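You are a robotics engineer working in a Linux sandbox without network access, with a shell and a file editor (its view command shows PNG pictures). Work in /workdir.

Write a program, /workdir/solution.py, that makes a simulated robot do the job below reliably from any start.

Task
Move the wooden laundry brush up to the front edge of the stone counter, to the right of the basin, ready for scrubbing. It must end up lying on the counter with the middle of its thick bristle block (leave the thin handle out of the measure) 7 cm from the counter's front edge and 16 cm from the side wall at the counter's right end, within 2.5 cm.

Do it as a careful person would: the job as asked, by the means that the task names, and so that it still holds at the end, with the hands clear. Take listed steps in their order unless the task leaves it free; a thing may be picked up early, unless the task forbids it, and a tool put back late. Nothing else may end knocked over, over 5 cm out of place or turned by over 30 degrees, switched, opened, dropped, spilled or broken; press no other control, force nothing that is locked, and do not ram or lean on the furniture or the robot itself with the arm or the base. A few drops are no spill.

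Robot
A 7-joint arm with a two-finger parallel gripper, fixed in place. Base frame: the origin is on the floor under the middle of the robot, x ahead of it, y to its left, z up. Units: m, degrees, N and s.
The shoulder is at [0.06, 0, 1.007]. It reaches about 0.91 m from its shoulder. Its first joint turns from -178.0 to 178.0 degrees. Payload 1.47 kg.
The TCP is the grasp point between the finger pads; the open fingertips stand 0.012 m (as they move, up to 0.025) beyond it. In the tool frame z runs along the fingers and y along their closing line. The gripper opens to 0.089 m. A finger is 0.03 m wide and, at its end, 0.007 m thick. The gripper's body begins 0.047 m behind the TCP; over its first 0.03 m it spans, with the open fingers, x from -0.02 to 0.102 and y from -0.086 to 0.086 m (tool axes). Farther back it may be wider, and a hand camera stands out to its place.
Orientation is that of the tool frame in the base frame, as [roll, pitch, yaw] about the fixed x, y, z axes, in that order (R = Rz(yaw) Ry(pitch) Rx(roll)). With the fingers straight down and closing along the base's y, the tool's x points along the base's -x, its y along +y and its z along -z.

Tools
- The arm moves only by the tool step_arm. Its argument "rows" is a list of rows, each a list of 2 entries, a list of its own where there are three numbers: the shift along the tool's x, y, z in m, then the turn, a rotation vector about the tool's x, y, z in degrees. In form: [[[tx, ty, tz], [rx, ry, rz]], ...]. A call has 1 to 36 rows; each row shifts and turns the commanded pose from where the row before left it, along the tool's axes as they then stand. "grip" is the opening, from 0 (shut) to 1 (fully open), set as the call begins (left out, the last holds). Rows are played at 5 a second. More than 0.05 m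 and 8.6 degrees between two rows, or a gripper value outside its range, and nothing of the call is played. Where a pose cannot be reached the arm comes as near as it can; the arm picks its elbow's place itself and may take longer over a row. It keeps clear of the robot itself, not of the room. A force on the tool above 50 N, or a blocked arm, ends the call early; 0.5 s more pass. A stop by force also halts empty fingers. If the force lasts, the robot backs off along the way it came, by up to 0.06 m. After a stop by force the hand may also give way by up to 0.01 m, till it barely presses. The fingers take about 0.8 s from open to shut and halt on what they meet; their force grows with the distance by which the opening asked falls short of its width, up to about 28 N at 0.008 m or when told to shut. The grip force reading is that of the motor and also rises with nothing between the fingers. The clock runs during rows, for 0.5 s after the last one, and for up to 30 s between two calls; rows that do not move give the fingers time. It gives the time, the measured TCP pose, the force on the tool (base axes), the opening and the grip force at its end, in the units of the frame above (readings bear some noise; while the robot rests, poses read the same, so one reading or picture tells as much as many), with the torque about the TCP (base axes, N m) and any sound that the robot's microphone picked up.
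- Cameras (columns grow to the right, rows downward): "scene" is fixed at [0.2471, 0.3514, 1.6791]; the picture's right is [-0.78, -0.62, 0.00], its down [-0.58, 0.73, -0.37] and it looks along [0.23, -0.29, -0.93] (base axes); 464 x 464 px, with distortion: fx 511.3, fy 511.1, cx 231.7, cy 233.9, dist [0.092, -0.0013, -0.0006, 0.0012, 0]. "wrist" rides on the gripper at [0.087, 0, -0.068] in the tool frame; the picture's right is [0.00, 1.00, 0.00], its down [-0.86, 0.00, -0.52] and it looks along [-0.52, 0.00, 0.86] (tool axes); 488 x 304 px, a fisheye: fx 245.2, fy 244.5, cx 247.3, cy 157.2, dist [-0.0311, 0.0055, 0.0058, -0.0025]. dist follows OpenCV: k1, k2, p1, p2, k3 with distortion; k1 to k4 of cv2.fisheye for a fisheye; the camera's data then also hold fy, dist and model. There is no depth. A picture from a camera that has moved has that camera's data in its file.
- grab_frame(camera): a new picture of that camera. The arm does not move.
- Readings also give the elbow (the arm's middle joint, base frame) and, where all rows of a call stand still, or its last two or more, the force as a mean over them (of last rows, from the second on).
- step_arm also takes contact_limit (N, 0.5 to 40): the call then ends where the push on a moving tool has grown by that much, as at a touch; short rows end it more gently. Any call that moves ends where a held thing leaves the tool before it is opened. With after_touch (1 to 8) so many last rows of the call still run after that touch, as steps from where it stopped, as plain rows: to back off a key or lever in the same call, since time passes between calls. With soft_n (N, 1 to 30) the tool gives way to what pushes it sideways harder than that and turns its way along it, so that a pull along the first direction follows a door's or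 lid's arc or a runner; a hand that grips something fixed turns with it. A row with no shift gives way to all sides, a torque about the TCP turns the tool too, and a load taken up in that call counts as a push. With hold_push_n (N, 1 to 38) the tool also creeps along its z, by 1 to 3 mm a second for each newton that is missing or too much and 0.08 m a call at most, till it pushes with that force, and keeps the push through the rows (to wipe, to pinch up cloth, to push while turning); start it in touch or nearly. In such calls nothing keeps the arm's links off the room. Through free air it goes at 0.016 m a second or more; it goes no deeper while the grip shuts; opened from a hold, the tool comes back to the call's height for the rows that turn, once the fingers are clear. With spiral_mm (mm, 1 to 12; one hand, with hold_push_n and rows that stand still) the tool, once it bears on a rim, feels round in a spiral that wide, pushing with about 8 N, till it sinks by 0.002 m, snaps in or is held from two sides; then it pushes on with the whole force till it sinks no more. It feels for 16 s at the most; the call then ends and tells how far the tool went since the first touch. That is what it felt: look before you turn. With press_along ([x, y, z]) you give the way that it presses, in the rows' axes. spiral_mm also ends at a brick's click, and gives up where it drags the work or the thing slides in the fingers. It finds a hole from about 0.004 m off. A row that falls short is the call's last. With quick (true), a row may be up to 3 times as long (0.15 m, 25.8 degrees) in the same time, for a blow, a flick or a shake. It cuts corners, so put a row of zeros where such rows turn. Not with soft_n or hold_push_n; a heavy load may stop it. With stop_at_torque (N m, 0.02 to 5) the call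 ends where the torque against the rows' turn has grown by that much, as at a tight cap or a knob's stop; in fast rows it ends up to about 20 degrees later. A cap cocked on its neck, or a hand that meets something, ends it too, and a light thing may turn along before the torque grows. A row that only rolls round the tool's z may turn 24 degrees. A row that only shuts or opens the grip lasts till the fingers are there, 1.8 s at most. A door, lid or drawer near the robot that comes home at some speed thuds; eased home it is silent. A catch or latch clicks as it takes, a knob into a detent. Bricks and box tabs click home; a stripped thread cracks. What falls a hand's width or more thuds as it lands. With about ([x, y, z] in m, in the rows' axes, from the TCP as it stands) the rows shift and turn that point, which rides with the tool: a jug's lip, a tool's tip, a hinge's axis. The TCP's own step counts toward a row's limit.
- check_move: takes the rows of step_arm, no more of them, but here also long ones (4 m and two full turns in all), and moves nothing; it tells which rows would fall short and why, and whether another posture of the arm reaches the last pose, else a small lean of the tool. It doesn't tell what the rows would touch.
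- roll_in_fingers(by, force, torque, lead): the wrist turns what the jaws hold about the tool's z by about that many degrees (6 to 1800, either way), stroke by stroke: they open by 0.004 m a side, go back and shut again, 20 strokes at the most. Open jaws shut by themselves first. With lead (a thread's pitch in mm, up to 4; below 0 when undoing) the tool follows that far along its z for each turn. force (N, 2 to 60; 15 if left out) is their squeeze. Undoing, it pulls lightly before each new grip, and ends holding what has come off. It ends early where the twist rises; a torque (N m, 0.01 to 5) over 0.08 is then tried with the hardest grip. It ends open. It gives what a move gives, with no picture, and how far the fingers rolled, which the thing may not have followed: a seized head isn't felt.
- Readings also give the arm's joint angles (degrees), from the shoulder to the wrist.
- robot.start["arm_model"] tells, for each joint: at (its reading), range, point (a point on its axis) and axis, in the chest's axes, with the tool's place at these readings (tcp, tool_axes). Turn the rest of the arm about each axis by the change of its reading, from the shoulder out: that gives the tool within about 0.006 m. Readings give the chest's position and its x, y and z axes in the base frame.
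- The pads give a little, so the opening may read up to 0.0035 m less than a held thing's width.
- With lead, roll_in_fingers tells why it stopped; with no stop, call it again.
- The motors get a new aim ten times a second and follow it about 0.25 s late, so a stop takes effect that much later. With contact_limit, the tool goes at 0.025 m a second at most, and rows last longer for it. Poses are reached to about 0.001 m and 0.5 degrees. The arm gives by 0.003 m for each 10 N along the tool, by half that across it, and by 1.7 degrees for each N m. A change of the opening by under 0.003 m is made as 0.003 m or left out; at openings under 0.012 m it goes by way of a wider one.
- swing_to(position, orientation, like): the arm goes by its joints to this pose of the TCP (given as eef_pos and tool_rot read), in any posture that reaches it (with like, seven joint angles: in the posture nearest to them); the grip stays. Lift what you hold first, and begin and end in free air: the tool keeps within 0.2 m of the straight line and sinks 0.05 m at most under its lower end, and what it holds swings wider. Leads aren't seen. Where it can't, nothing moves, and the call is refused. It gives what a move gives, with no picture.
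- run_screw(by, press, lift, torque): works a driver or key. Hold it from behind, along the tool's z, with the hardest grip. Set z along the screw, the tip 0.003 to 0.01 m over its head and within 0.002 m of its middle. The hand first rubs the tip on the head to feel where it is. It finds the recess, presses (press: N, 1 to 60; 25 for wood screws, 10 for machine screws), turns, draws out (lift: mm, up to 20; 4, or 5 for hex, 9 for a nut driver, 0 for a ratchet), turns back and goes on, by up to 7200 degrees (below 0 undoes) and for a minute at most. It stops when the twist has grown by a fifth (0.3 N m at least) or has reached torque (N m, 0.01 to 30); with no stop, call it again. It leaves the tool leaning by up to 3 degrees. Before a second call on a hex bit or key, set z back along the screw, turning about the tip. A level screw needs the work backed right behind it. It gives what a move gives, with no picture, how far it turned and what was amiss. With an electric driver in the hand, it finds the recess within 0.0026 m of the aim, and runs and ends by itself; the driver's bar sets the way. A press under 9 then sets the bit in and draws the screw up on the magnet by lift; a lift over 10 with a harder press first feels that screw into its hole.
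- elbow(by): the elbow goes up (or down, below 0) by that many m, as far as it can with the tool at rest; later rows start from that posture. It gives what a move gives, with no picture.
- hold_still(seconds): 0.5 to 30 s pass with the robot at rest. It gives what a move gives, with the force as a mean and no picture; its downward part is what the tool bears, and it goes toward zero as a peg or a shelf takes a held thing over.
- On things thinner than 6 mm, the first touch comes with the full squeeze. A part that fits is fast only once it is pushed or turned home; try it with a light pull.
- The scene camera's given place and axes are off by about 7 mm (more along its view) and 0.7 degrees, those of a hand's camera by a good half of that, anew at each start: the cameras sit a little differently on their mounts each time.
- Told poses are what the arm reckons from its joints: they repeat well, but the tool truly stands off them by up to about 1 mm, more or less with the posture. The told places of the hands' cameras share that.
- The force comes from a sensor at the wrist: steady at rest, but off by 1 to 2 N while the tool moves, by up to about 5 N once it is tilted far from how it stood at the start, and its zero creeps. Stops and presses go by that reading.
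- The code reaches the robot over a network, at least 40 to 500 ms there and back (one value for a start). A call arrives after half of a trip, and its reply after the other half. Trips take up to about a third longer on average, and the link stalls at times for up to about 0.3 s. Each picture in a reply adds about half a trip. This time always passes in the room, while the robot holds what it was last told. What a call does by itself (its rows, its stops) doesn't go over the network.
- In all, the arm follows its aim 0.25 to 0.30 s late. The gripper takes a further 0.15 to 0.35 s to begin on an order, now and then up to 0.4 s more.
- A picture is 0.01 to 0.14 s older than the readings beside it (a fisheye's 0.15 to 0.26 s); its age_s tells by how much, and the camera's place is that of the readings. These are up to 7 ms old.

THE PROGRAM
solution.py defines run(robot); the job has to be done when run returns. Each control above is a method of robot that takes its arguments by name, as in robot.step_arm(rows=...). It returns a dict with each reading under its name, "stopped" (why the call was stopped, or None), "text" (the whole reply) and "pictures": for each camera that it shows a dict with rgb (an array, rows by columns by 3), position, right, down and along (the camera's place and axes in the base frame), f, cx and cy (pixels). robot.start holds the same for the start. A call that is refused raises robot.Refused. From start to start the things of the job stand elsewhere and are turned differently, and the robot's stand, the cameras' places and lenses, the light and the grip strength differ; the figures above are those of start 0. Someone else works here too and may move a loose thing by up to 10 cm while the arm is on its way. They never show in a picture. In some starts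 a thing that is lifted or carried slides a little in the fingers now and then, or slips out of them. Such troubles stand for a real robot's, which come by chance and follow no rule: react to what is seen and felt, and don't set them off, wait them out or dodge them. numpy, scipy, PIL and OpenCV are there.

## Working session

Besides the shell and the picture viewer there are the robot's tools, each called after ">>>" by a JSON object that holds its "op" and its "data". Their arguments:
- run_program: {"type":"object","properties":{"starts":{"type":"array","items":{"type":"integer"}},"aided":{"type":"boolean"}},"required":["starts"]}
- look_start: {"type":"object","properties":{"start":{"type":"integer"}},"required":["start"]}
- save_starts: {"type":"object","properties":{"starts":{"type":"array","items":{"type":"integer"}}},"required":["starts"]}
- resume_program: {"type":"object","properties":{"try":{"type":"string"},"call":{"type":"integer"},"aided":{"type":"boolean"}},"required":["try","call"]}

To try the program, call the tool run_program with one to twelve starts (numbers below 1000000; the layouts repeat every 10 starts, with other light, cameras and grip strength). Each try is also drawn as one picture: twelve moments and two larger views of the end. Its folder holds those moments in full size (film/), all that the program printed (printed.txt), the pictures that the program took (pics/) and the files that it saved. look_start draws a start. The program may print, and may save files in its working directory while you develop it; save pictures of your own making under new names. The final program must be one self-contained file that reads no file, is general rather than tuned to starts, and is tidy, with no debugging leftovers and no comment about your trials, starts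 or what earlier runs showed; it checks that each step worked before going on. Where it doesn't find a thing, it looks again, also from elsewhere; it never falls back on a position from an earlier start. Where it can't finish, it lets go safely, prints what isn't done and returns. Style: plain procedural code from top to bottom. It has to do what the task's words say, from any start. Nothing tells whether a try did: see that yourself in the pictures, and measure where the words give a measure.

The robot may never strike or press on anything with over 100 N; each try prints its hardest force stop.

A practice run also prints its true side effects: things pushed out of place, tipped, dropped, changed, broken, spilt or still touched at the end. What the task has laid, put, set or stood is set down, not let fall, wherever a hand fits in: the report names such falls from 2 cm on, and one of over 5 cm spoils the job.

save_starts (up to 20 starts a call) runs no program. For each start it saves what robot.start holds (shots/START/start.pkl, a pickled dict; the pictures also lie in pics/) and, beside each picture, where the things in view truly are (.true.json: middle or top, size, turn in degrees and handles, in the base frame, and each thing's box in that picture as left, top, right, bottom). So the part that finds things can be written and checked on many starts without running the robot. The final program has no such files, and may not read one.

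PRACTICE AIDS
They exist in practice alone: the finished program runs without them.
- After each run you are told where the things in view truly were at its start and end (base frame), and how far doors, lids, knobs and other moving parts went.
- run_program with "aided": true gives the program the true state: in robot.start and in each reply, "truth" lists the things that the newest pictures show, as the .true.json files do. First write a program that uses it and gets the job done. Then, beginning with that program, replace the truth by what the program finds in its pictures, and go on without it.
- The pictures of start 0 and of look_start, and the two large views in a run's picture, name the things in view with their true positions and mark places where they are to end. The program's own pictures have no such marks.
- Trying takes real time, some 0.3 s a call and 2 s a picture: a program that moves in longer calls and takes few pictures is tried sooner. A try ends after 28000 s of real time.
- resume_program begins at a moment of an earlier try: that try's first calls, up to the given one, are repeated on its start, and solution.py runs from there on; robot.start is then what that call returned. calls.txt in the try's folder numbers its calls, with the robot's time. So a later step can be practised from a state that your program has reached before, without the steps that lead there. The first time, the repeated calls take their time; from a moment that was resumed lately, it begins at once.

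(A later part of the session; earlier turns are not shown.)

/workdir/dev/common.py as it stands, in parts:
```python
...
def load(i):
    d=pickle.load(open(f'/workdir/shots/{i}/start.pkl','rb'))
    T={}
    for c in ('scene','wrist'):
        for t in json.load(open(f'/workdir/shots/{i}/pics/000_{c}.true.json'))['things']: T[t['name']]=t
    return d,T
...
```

```bash
cd /workdir; ls; ls dev runs; cat solution.py
```

```text
dev
pics
runs
shots
solution.py
start0
dev:
a.png
aided.py
b.png
common.py
kin.py
sheet0.png
sheet10.png
sheet15.png
sheet5.png
t1.py
t2.py
t3.py
vision.py

runs:
002_start1
005_start0
005_start1
006_start10
006_start18
006_start2
006_start6
006_start7
006_start9
007_start10
007_start18
007_start9
008_start10
008_start12
008_start18
008_start27
008_start38
008_start49
009_start10
009_start11
009_start14
009_start23
009_start25
009_start27
009_start30
009_start31
import pickle
import numpy as np
from scipy.spatial.transform import Rotation

UP = np.array([0.0, 0.0, 1.0])
SHOULDER = np.array([0.06, 0.0, 0.0])
STILL = [[0, 0, 0], [0, 0, 0]]
LOG = []
T = {}

def unit(a):
    return np.array([np.cos(a), np.sin(a), 0.0])

def wrap(a):
    return (a + np.pi) % (2 * np.pi) - np.pi

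def hand(heading, pitch=0.0, roll=0.0):
    return Rotation.from_euler("xyz", [roll, pitch, heading]) * Rotation.from_euler("y", np.pi)

def pose(now):
    return np.array(now["eef_pos"]), Rotation.from_euler("xyz", now["tool_rot"], degrees=True)

def heading_of(now):
    x = pose(now)[1].apply([-1, 0, 0])
    return np.arctan2(x[1], x[0])

def polar(p):
    d = p - SHOULDER
    return np.hypot(d[0], d[1]), np.arctan2(d[1], d[0])

def move(robot, now, path, step=0.03, **options):
    p0, r0 = pose(now)
    rows = []
    for p1, r1 in path:
        turn = (r0.inv() * r1).as_rotvec()
        n = int(max(1, np.ceil(np.linalg.norm(p1 - p0) / step), np.ceil(np.degrees(np.linalg.norm(turn)) / 8)))
        for i in range(n):
            axes = r0 * Rotation.from_rotvec(turn * i / n)
            rows.append([axes.inv().apply((p1 - p0) / n).tolist(), np.degrees(turn / n).tolist()])
        p0, r0 = p1, r1
    rows += [STILL, STILL]
    for i in range(0, len(rows), 36):
        now.update(robot.step_arm(rows=rows[i:i + 36], **options))
        if now["stopped"]:
            break
    ok = not now["stopped"] and np.linalg.norm(pose(now)[0] - p0) < 0.006
    if not ok and "contact_limit" not in options: print("short", np.round(p0, 3), now["eef_pos"], now["joint angles"], (now["stopped"] or "")[:70], [l for l in now["text"].split("\n") if "reach" in l])
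    return ok

def roll(robot, now, by):
    p, h = pose(now)[0], heading_of(now)
    return move(robot, now, [(p, hand(h + by * k / 3)) for k in (1, 2, 3)])

def twist(now):
    j7 = np.radians(now["joint angles"][6])
    return j7 + wrap(polar(pose(now)[0])[1] - heading_of(now) - np.pi - j7)

def raise_elbow(robot, now):
    now.update(robot.elbow(by=0.2))
    bearing = polar(pose(now)[0])[1]
    aside = (np.array(now["elbow"]) - SHOULDER) @ unit(bearing + np.pi / 2)
    print("elbow", np.round(now["joint angles"]), round(aside, 3), round(polar(pose(now)[0])[0], 3))
    return aside

def transit(robot, now, view, heading):
    p, rot = pose(now)
    r0, b0 = polar(p)
    r1, b1 = polar(view)
    if b0 > b1:
        move(robot, now, [(np.array([p[0], p[1], 1.145]), rot)])
    elif b0 < b1 - np.radians(35) and r0 > 0.31:
        move(robot, now, [(p - (r0 - 0.31) * unit(b0), rot)])
    t = twist(now)
    if abs(t) > np.radians(135):
        roll(robot, now, t - np.sign(t) * np.radians(130))
    while raise_elbow(robot, now) > 0.05 and polar(pose(now)[0])[0] < 0.335:
        p, rot = pose(now)
        if not move(robot, now, [(p + 0.02 * unit(b0), rot)]):
            break
    p, h = pose(now)[0], heading_of(now)
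    r0, b0 = polar(p)
    z = p[2] if b0 > b1 else min(p[2], 1.08)
    move(robot, now, [(SHOULDER + (r0 + (r1 - r0) * s ** 3) * unit(b0 + (b1 - b0) * s) + z * UP, hand(h + (b1 - b0) * s)) for s in np.linspace(0, 1, 7)])
    roll(robot, now, twist(now) - wrap(b1 - heading - np.pi))
    move(robot, now, [(view, hand(heading))])
    raise_elbow(robot, now)

def shot(robot, name, cam="wrist"):
    s = robot.grab_frame(camera=cam); LOG.append((name, s))
    for t in s["truth"]: T[t["name"]] = t

def brush():
    b = T["wooden laundry brush"]; a = np.radians(b["yaw"])
    return np.array([*b["centre"][:2], 0.835]) - 0.021 * unit(a), a

def run(robot):
    now = dict(robot.start)
    T.update({t["name"]: t for t in now["truth"]})
    LOG.append(("start", robot.start))
    c = T["stone counter"]; a = np.radians(c["yaw"])
    u, v = unit(a), unit(a + np.pi / 2)
    o = np.array([*c["centre"][:2], 0.835]) + 1.475 * u - 0.4 * v
    P = lambda x, y, h: o + x * u + y * v + h * UP
    r, b = polar(brush()[0])
    transit(robot, now, SHOULDER + min(r - 0.17, 0.46) * unit(b + np.radians(8)) + 1.10 * UP, b - np.radians(68))
    shot(robot, "A")
    move(robot, now, [(P(-0.20, 0.03, 0.22), hand(a))]); shot(robot, "B")
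    move(robot, now, [(P(-0.23, 0.18, 0.11), hand(a, np.radians(-12)))]); shot(robot, "C")
    for attempt in range(4):
        m, by = brush()
        lean = np.clip(((m - o) @ v - 0.30) / 0.29, 0, np.radians(24))
        pitch, rl = -lean * (v @ unit(by)), lean * (v @ unit(by + np.pi / 2))
        rot = hand(by, pitch, rl); axis = rot.apply([0, 0, -1])
        g = m + 0.02 * UP + (0.009 + 0.015 * abs(rl)) / axis[2] * axis
        print("lean", np.degrees(lean), "at", (m - o) @ u, (m - o) @ v)
        move(robot, now, [(g + 0.075 * axis, rot)], grip=0.73); shot(robot, "low")
        if np.linalg.norm(brush()[0] - m) > 0.004: continue
        move(robot, now, [(g, rot)], step=0.005, contact_limit=6); shot(robot, "around")
        if np.linalg.norm(brush()[0] - m) < 0.004: break
        move(robot, now, [(g + 0.075 * axis, rot)])
    now.update(robot.step_arm(rows=[STILL], grip=0))
    move(robot, now, [(g + 0.012 * UP, rot)], step=0.006); shot(robot, "lifted")
    goal = P(-0.16, 0.07, 0.029)
    move(robot, now, [(goal + 0.014 * UP, hand(a, pitch))], step=0.02); shot(robot, "carried")
    move(robot, now, [(goal - 0.008 * UP, hand(a, pitch))], step=0.003, contact_limit=6)
    now.update(robot.step_arm(rows=[STILL], grip=0.73))
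    move(robot, now, [(goal + 0.13 * UP, hand(a))], step=0.02); shot(robot, "end")
    m = brush()[0]; print("END", (m - o) @ u, (m - o) @ v)
    pickle.dump(LOG, open("log.pkl", "wb"))
```

```bash
cd /workdir; cat dev/vision.py; cat dev/common.py; cat dev/t3.py
```

```text
import cv2
import numpy as np
from scipy.optimize import minimize

UP = np.array([0.0, 0.0, 1.0])
SHOULDER = np.array([0.06, 0.0, 0.0])
USUAL_HEIGHT = 0.85
USUAL_UPSTAND = 0.05
BLOCK_LENGTH, BLOCK_WIDTH = 0.118, 0.034
HANDLE_LENGTH, HANDLE_WIDTH = 0.042, 0.018
WOOD_LOW, WOOD_HIGH = 0.017, 0.030


def unit(angle):
    return np.array([np.cos(angle), np.sin(angle), 0.0])


def wrap(angle):
    return (angle + np.pi) % (2 * np.pi) - np.pi


def polar(point):
    x, y = (point - SHOULDER)[:2]
    return np.hypot(x, y), np.arctan2(y, x)


def prepare(picture):
    """Adds two maps to a picture: how tan each pixel is (wood is, stone isn't) and how light."""
    rgb = cv2.GaussianBlur(picture["rgb"].astype(np.float32), (0, 0), 0.8)
    red, green, blue = cv2.split(rgb + 12)
    tan = np.log(np.minimum(red, green) / blue)
    light = np.log((red + green + blue) / 3)
    glare = rgb[..., 2] > 248
    if glare.any():
        tan[glare] = np.percentile(tan[~glare & (light >= np.median(light[~glare]))], 20)
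    black = light < np.percentile(light, 90) - 1.35
    tan[cv2.dilate(black.astype(np.uint8), np.ones((5, 5), np.uint8)) > 0] = np.nan
    return dict(picture, tan=tan, light=light)


def project(picture, points):
    """Pixel columns and rows of points in the base frame; -9 for those out of sight."""
    axes = np.array([picture["right"], picture["down"], picture["along"]])
    x, y, z = np.moveaxis((points - picture["position"]) @ axes.T, -1, 0)
    k = picture["dist"]
    side = np.hypot(x, y) + 1e-9
    angle = np.arctan2(side, z)
    if picture["model"] == "fisheye":
        scale = angle * np.polyval([k[3], k[2], k[1], k[0], 1], angle ** 2) / side
        x, y, seen = x * scale, y * scale, angle < 1.1
    else:
        x, y, seen = x / np.maximum(z, 0.01), y / np.maximum(z, 0.01), angle < 0.8
        r2 = x * x + y * y
        scale = np.polyval([k[4], k[1], k[0], 1], r2)
        x, y = (x * scale + 2 * k[2] * x * y + k[3] * (r2 + 2 * x * x),
                y * scale + 2 * k[3] * x * y + k[2] * (r2 + 2 * y * y))
    return (np.where(seen, picture["f"] * x + picture["cx"], -9).astype(np.float32),
            np.where(seen, picture["fy"] * y + picture["cy"], -9).astype(np.float32))


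def sample(picture, points):
    """Tan and light at a 2D array of points; NaN where the picture doesn't show them."""
    columns, rows = project(picture, points)
    return [cv2.remap(picture[name], columns, rows, cv2.INTER_LINEAR, borderValue=np.nan)
            for name in ("tan", "light")]


def grid(origin, angle, along, across):
    """Level points round origin: rows go across the given direction, columns along it."""
    return (origin + along[None, :, None] * unit(angle)
            + across[:, None, None] * unit(angle + np.pi / 2))


def patch_mean(values, cell, along, across):
    """For each cell, the mean over a rectangle placed relative to it; NaN if mostly unseen."""
    size = tuple(max(1, round((high - low) / cell)) for low, high in (along, across))
    shift = np.float32([[1, 0, -np.mean(along) / cell], [0, 1, -np.mean(across) / cell]])
    seen = np.isfinite(values)
    total, share = (cv2.warpAffine(cv2.blur(a.astype(np.float32), size), shift, values.shape[::-1])
                    for a in (np.where(seen, values, 0), seen))
    return np.where(share > 0.3, total / np.maximum(share, 0.3), np.nan)


def brush_candidates(picture, middle, span):
    """The places within span of middle that look most like a tan bar on a plainer ground."""
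    cell, end = 0.005, BLOCK_LENGTH / 2
    steps = np.arange(-span, span, cell)
    found = []
    for angle in np.radians(np.arange(0, 180, 10)):
        points = grid(middle, angle, steps, steps)
        tan = sample(picture, points + WOOD_HIGH * UP)[0]
        inside = [patch_mean(tan, cell, (x - 0.017, x + 0.017), (-0.008, 0.008))
                  for x in (-0.035, 0.0, 0.035)]
        around = [patch_mean(tan, cell, (x - 0.03, x + 0.03), (y - 0.007, y + 0.007))
                  for x in (-0.03, 0.03) for y in (-0.037, 0.037)]
        for way in (1, -1):
            butt = -way * (end + 0.02)
            behind = patch_mean(tan, cell, (butt - 0.007, butt + 0.007), (-0.012, 0.012))
            score = np.nan_to_num(np.min(inside, axis=0) - np.fmax.reduce(around + [behind]), nan=-1)
            best = np.unravel_index(score.argmax(), score.shape)
            found.append((score[best], points[best], angle + (way < 0) * np.pi))
    return [item[1:] for item in sorted(found, key=lambda item: -item[0])[:6] if item[0] > 0.02]


def outline_match(picture, middle, angle, gap):
    """How well the brush's outline at this place follows an edge of tan wood, from -1 to 1."""
    end, tip = BLOCK_LENGTH / 2, BLOCK_LENGTH / 2 + HANDLE_LENGTH
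    marks = [(-end, y, -1, 0) for y in np.linspace(-0.01, 0.01, 10)]
    marks += [(tip, y, 1, 0) for y in np.linspace(-0.004, 0.004, 4)]
    for side in (-1, 1):
        marks += [(x, side * BLOCK_WIDTH / 2, 0, side) for x in np.linspace(-0.05, 0.05, 14)]
        marks += [(x, side * HANDLE_WIDTH / 2, 0, side) for x in np.linspace(end + 0.012, tip - 0.006, 7)]
        marks += [(end, side * 0.0135, 1, 0)] * 2
    axes = np.array([unit(angle), unit(angle + np.pi / 2)])
    points, normals = middle + np.array(marks)[:, :2] @ axes, np.array(marks)[:, 2:] @ axes
    facing = ((picture["position"] - points) * normals).sum(axis=1) > 0
    points[:, 2] += np.where(facing, WOOD_LOW, WOOD_HIGH)
    inner, outer = sample(picture, np.array([points - gap * normals, points + gap * normals]))[0]
    step = np.tanh((inner - outer) / 0.1)
    return np.nansum(step) / max(np.isfinite(step).sum(), 0.6 * len(step))


def fit_brush(picture, middle, angle):
    """Refines a guess of the block's middle (on the counter) and of the way the handle points."""
    best = np.array([middle[0], middle[1], angle])
    for gap in (0.007, 0.003):
        simplex = best + np.vstack([np.zeros(3), np.diag([gap, gap, 12 * gap])])
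        best = minimize(lambda p: -outline_match(picture, np.array([p[0], p[1], middle[2]]), p[2], gap),
                        best, method="Nelder-Mead",
                        options={"initial_simplex": simplex, "xatol": 5e-4, "fatol": 1e-3}).x
    middle = np.array([best[0], best[1], middle[2]])
    return {"middle": middle, "angle": best[2], "match": outline_match(picture, middle, best[2], 0.004)}


def find_brush(picture, middle, span):
    fits = [fit_brush(picture, *guess) for guess in brush_candidates(picture, middle, span)]
    return max(fits, key=lambda fit: fit["match"], default=None)


def edge_strength(picture, origin, outward, offsets, along, drop):
    """For level lines at these offsets from origin: how clearly the stone ends there.

    Past the line the colour turns tan and, where the surface drops away, darker.
    """
    gap = 2 * (offsets[1] - offsets[0])
    wider = np.concatenate([offsets[:2] - gap, offsets, offsets[-2:] + gap])
    tan, light = sample(picture, grid(origin, outward, wider, along))
    tanner, darker = tan[:, 4:] - tan[:, :-4], light[:, :-4] - light[:, 4:]
    if drop:
        step = np.tanh(np.nan_to_num(tanner) / 0.15 + darker / 0.6)
        step[np.isnan(tan[:, :-4])] = np.nan
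    else:
        step = np.tanh((tanner - 0.08 * np.abs(darker)) / 0.08)
    return np.nansum(step, axis=0) / np.maximum(np.isfinite(step).sum(axis=0), 0.5 * len(along))


def rough_counter(picture, brush, heading):
    """The counter's corner from one picture, taking usual heights."""
    fronts, walls = np.arange(0.02, 0.55, 0.003), np.arange(0.02, 0.42, 0.003)
    best = (-np.inf,)
    for angle in heading + np.radians(np.arange(-36, 37, 1.0)):
        front = edge_strength(picture, brush, angle - np.pi / 2, fronts, np.linspace(-0.2, 0.1, 40), True)
        wall = edge_strength(picture, brush + USUAL_UPSTAND * UP, angle, walls, np.linspace(-0.24, 0.1, 40), False)
        if front.max() + wall.max() > best[0]:
            corner = brush + walls[wall.argmax()] * unit(angle) + fronts[front.argmax()] * unit(angle - np.pi / 2)
            best = (front.max() + wall.max(), {"corner": corner, "angle": angle, "match": min(front.max(), wall.max())})
    return best[1]


def fit_line(pictures, origin, outward, along, drop, heights, turns):
    """The level line near origin on which all pictures agree: (strength, turn, offset, height)."""
    offsets = np.arange(-0.06, 0.06, 0.002)
    best = (-np.inf,)
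    for turn in turns:
        for height in heights:
            each = np.array([edge_strength(picture, origin + height * UP, outward + turn, offsets, along, drop)
                             for picture in pictures])
            i = each.mean(axis=0).argmax()
            best = max(best, (each[:, i].mean(), turn, offsets[i], height, np.round(each[:, i], 2).tolist()))
    return best


def fit_counter(pictures, guess):
    """Triangulates the front edge and the line where the stone meets the side wall."""
    corner, angle = guess["corner"], guess["angle"]
    for turns, heights in ((np.arange(-4, 4.1, 1.0), np.arange(-0.06, 0.061, 0.006)),
                           (np.arange(-1, 1.1, 0.25), np.arange(-0.01, 0.011, 0.002))):
        middle = corner - 0.18 * unit(angle)
        edge, turn, offset, height, e1 = fit_line(pictures, middle, angle - np.pi / 2, np.linspace(-0.15, 0.13, 40),
                                              True, heights, np.radians(turns))
        angle += turn
        corner = middle + 0.18 * unit(angle) + offset * unit(angle - np.pi / 2) + height * UP
    wall, _, offset, up, e2 = fit_line(pictures, corner, angle, np.linspace(0.015, 0.32, 60),
                                  False, np.arange(0.03, 0.081, 0.002), [0.0])
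    return {"corner": corner + offset * unit(angle), "angle": angle, "match": min(edge, wall), "dbg": (round(up, 3), e1, e2)}
import pickle,numpy as np,cv2,json,glob,os
def load(i):
    d=pickle.load(open(f'/workdir/shots/{i}/start.pkl','rb'))
    T={}
    for c in ('scene','wrist'):
        for t in json.load(open(f'/workdir/shots/{i}/pics/000_{c}.true.json'))['things']: T[t['name']]=t
    return d,T
def cframe(T):
    c=T['stone counter'];a=np.radians(c['yaw'])
    u=np.array([np.cos(a),np.sin(a)]);v=np.array([-u[1],u[0]])
    o=np.array(c['centre'][:2])+1.475*u-0.4*v
    return o,u,v
def project(p,P):
    Q=(np.asarray(P,float)-p['position'])@np.array([p['right'],p['down'],p['along']]).T
    k=p['dist'];x,y,z=Q[...,0],Q[...,1],Q[...,2]
    if p['model']=='fisheye':
        r=np.hypot(x,y)+1e-12;t=np.arctan2(r,z);t2=t*t
        s=t*(1+t2*(k[0]+t2*(k[1]+t2*(k[2]+t2*k[3]))))/r
        a,b=x*s,y*s; ok=t<1.15
    else:
        ok=z>0.05;z=np.maximum(z,0.05);x=x/z;y=y/z;r2=x*x+y*y;ok&=r2<1
        s=1+r2*(k[0]+r2*(k[1]+r2*k[4]))
        a=x*s+2*k[2]*x*y+k[3]*(r2+2*x*x);b=y*s+k[2]*(r2+2*y*y)+2*k[3]*x*y
    return np.stack([np.where(ok,a*p['f']+p['cx'],-99),np.where(ok,b*p['fy']+p['cy'],-99)],-1)
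def ray(p,px):
    K=np.array([[p['f'],0,p['cx']],[0,p['fy'],p['cy']],[0,0,1]]);px=np.asarray(px,float).reshape(-1,1,2)
    n=(cv2.fisheye.undistortPoints(px,K,np.array(p['dist'],float)) if p['model']=='fisheye' else cv2.undistortPoints(px,K,np.array(p['dist'],float))).reshape(-1,2)
    d=np.c_[n,np.ones(len(n))]@np.array([p['right'],p['down'],p['along']])
    return d/np.linalg.norm(d,axis=1,keepdims=True)
def ortho(p,o,u,v,z,ur=(-0.6,0.2),vr=(-0.25,0.65),res=0.002):
    U,V=np.meshgrid(np.arange(ur[0],ur[1],res),np.arange(vr[1],vr[0],-res))
    P=np.dstack([o[0]+U*u[0]+V*v[0],o[1]+U*u[1]+V*v[1],U*0+z])
    m=project(p,P).astype(np.float32)
    return cv2.remap(p['rgb'],m[...,0],m[...,1],cv2.INTER_LINEAR)
import sys,time;sys.path.insert(0,'dev')
from common import load,cframe,pickle,glob
from vision import *
def truthb(r):
    b=[t for t in r['truth'] if t['name']=='wooden laundry brush']
    if not b: return None
    a=np.radians(b[0]['yaw']);return np.array([*b[0]['centre'][:2],0.835])-0.021*unit(a),a
def err(f,t):
    if f is None or t is None: return 'None'
    e=(f['middle']-t[0])*1000;return "(%.0f %.0f %.0fd m%.2f)"%(e@unit(t[1]),e@unit(t[1]+np.pi/2),np.degrees(wrap(f['angle']-t[1])),f['match'])
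for fn in sorted(glob.glob(sys.argv[1])):
    L=pickle.load(open(fn,'rb'));D=dict(L);T={t['name']:t for t in D['start']['truth']}
    o,u,v=cframe(T);a=np.radians(T['stone counter']['yaw'])
    ce=lambda c:"(u%.0f v%.0f z%.0f %.1fd m%.2f)"%((c['corner'][:2]-o)@u*1000,(c['corner'][:2]-o)@v*1000,(c['corner'][2]-.835)*1000,np.degrees(c['angle']-a),c['match'])
    P={n:prepare(r['pictures']['wrist']) for n,r in D.items() if 'wrist' in r['pictures']}
    t=time.time()
    b=truthb(D['start'])[0];b[2]=0.85
    c=rough_counter(P['A'],b,polar(b)[1]-np.radians(68))
    f=fit_counter([P[n] for n in 'ABC'],c)
    print(fn[5:-8],ce(c),ce(f),f['dbg'],'%.1fs'%(time.time()-t))
    mid=f['corner']-0.2*unit(a)+0.24*unit(a+np.pi/2)
    print('    ',*[n+err(find_brush(P[n],mid,0.36),truthb(D[n])) for n in ('A','C','low','end')],'around',err(fit_brush(P['around'],truthb(D['around'])[0]+[0,0,f['corner'][2]-.835],truthb(D['around'])[1]),truthb(D['around'])))
```

View /workdir/start0/pics/000_scene.png

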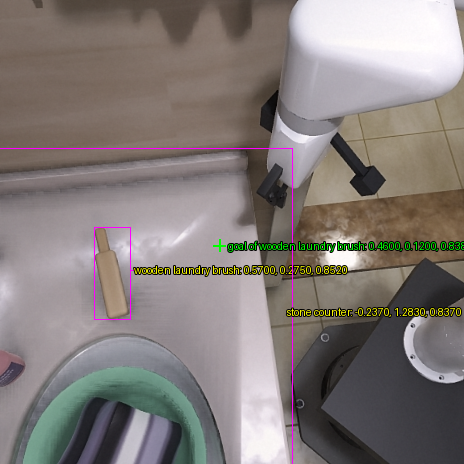

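```bash
cd /workdir; cat dev/kin.py; ls runs/009_start10 runs/009_start10/pics; cat shots/0/pics/000_scene.true.json | python3 -c "
import json,sys
for t in json.load(sys.stdin)['things']: print({k:t[k] for k in t if k not in ('box',)})"; nproc
```

```text
import sys;sys.path.insert(0,'/workdir/dev')
from common import *
from scipy.spatial.transform import Rotation as Ro
from scipy.optimize import least_squares
def fk(M,q):
    R=np.eye(3);t=np.array([0,0,1.007]);pts=[];ax=[]
    for i in range(7):
        p=np.array(M['point'][i]);a=np.array(M['axis'][i]);a=a/np.linalg.norm(a)
        pts.append(R@p+t);ax.append(R@a)
        r=Ro.from_rotvec(a*np.radians(q[i]-M['at'][i])).as_matrix()
        t=t+R@(p-r@p);R=R@r
    return R@M['tcp']+t,R@np.array(M['tool_axes']).T,pts,ax
def ik(M,p,R,like):
    f=lambda q:np.r_[(fk(M,q)[0]-p)*1000,Ro.from_matrix(fk(M,q)[1]@R.T).as_rotvec()*300,(q-like)*0.01]
    return least_squares(f,np.array(like,float)).x
def hand(h): return (Ro.from_euler('z',h)*Ro.from_euler('y',np.pi)).as_matrix()
def boxd(P,lo,hi): return np.linalg.norm(np.maximum(np.maximum(lo-P,P-hi),0),axis=-1).min()
if __name__=='__main__':
  out=[]
  for i in range(60):
    d,T=load(i);M=d['arm_model'];o,u,v=cframe(T);C=lambda P:np.c_[(P[:,:2]-o)@u,(P[:,:2]-o)@v,P[:,2]]
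    S=np.array([.06,0,0]);b=np.array(T['wooden laundry brush']['centre'])-S
    r1=min(np.hypot(*b[:2])-0.17,0.45);b1=np.arctan2(b[1],b[0])+np.radians(8)
    view=S+[r1*np.cos(b1),r1*np.sin(b1),1.11]
    q=np.array(d['joint angles']);p,R,_,_=fk(M,q);r0=np.hypot(*(p-S)[:2]);b0=np.arctan2(p[1],p[0]-.06)
    Q=[q]
    if b0<b1-np.radians(35) and r0>0.29: Q.append(ik(M,S+[.28*np.cos(b0),.28*np.sin(b0),min(p[2],1.09)],R,q))
    elif b0>b1: Q.append(ik(M,np.array([p[0],p[1],1.145]),R,q))
    q=Q[-1];j7=np.clip(q[6],-120,120)
    Q.append(ik(M,view,hand(b1-np.radians(j7)-np.pi),[q[0],-5,np.degrees(b1)-q[0],100,0,85,j7]))
    h=b1-np.radians(76)
    Q.append(ik(M,view,hand(h),[np.degrees(b1),-5,0,100,0,85,-104]))
    res=[]
    for a,bb in zip(Q[:-1],Q[1:]):
      for s in np.linspace(0,1,25):
        p,R,pts,ax=fk(M,a+(bb-a)*s)
        H=np.array([p+R@x for x in [(0,.05,.012),(0,-.05,.012),(0,.086,-.06),(0,-.086,-.06),(.102,.02,-.05),(.102,-.02,-.05),(.102,0,-.085)]])
        W=np.array([p+R@(0,0,-z) for z in (.1,.15,.2,.247)]+[pts[5],pts[5]+.06*ax[5],pts[5]-.06*ax[5]])
        A=np.array([pts[3]+(pts[5]-pts[3])*k for k in np.linspace(0,1,6)]+[pts[2]])
        dd=lambda lo,hi:min(boxd(C(H),lo,hi),boxd(C(W),lo,hi)-.045,boxd(C(A),lo,hi)-.05)
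        res.append([dd([-.015,-.11,0],[.3,1,3]),dd([-.103,-.05,1.395],[0,.175,2]),dd([-.71,.035,0],[-.51,.13,1.096]),dd([-1.5,.36,1.17],[0,1,2]),np.hypot(pts[3][0]+.095,pts[3][1]-.18),np.hypot(pts[2][0]+.095,pts[2][1]-.18)])
    res=np.array(res)*100
    out.append(np.r_[i,res.min(0),res[0]]);
    if i in(9,10,27,19): print(i,np.round(Q[-2]),np.round(Q[-1]),np.round(C(view[None]),2))
  out=np.array(out)
  for k,n in enumerate(['wall','pack','jug','shelf','pole3','pole2']):
    j=np.argsort(out[:,k+1])[:7];print(n,[(int(out[x,0]),round(float(out[x,k+1]),1),round(float(out[x,k+7]),1)) for x in j])
runs/009_start10:
calls.txt
film
film.png
log.pkl
pics
printed.txt
solution.py

runs/009_start10/pics:
000_scene.json
000_scene.png
000_wrist.json
000_wrist.png
011_wrist.json
011_wrist.png
013_wrist.json
013_wrist.png
016_wrist.json
016_wrist.png
018_wrist.json
018_wrist.png
020_wrist.json
020_wrist.png
023_wrist.json
023_wrist.png
026_wrist.json
026_wrist.png
029_wrist.json
029_wrist.png
034_wrist.json
034_wrist.png
{'name': 'wooden laundry brush', 'centre': [0.57, 0.275, 0.852], 'size': [0.16, 0.034, 0.034], 'yaw': -35.0, 'tilt': 0, 'foot_top_z': [0.835, 0.869]}
{'name': 'stone counter', 'centre': [-0.237, 1.283, 0.837], 'size': [2.95, 0.8, 0.099], 'yaw': -45.0, 'tilt': 0, 'foot_top_z': [0.788, 0.887]}
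{'name': 'bathroom door thumb turn', 'centre': [0.562, -0.305, 0.954], 'handles': [[0.574, -0.322, 0.946]], 'moves': 'turns', 'axis': [-0.71, 0.71, 0.0], 'pivot': [0.548, -0.296, 0.946], 'now': 90.0, 'shut_open': [0.0, 90.0]}
{'name': 'sliding bathroom door', 'centre': [0.797, -0.047, 1.034], 'handles': [[0.539, -0.304, 1.0]], 'moves': 'slides', 'axis': [0.71, 0.71, 0.0], 'now': 0.658, 'shut_open': [0.0, 0.658]}
2
```

```bash
cd /workdir; cat > dev/sheet.py <<'E'
import sys,pickle,numpy as np,cv2
rows=[]
names=sys.argv[2].split(',')
for fn in sys.argv[3:]:
    D=dict(pickle.load(open(fn+'/log.pkl','rb')))
    rows.append(np.hstack([D[n]['pictures']['wrist']['rgb'] for n in names]))
cv2.imwrite(sys.argv[1],np.vstack(rows)[...,::-1])
E
python3 dev/sheet.py dev/a.png A,C,low,around runs/008_start12 runs/008_start18 runs/009_start23 runs/009_start30
```

```text
(no output)
```

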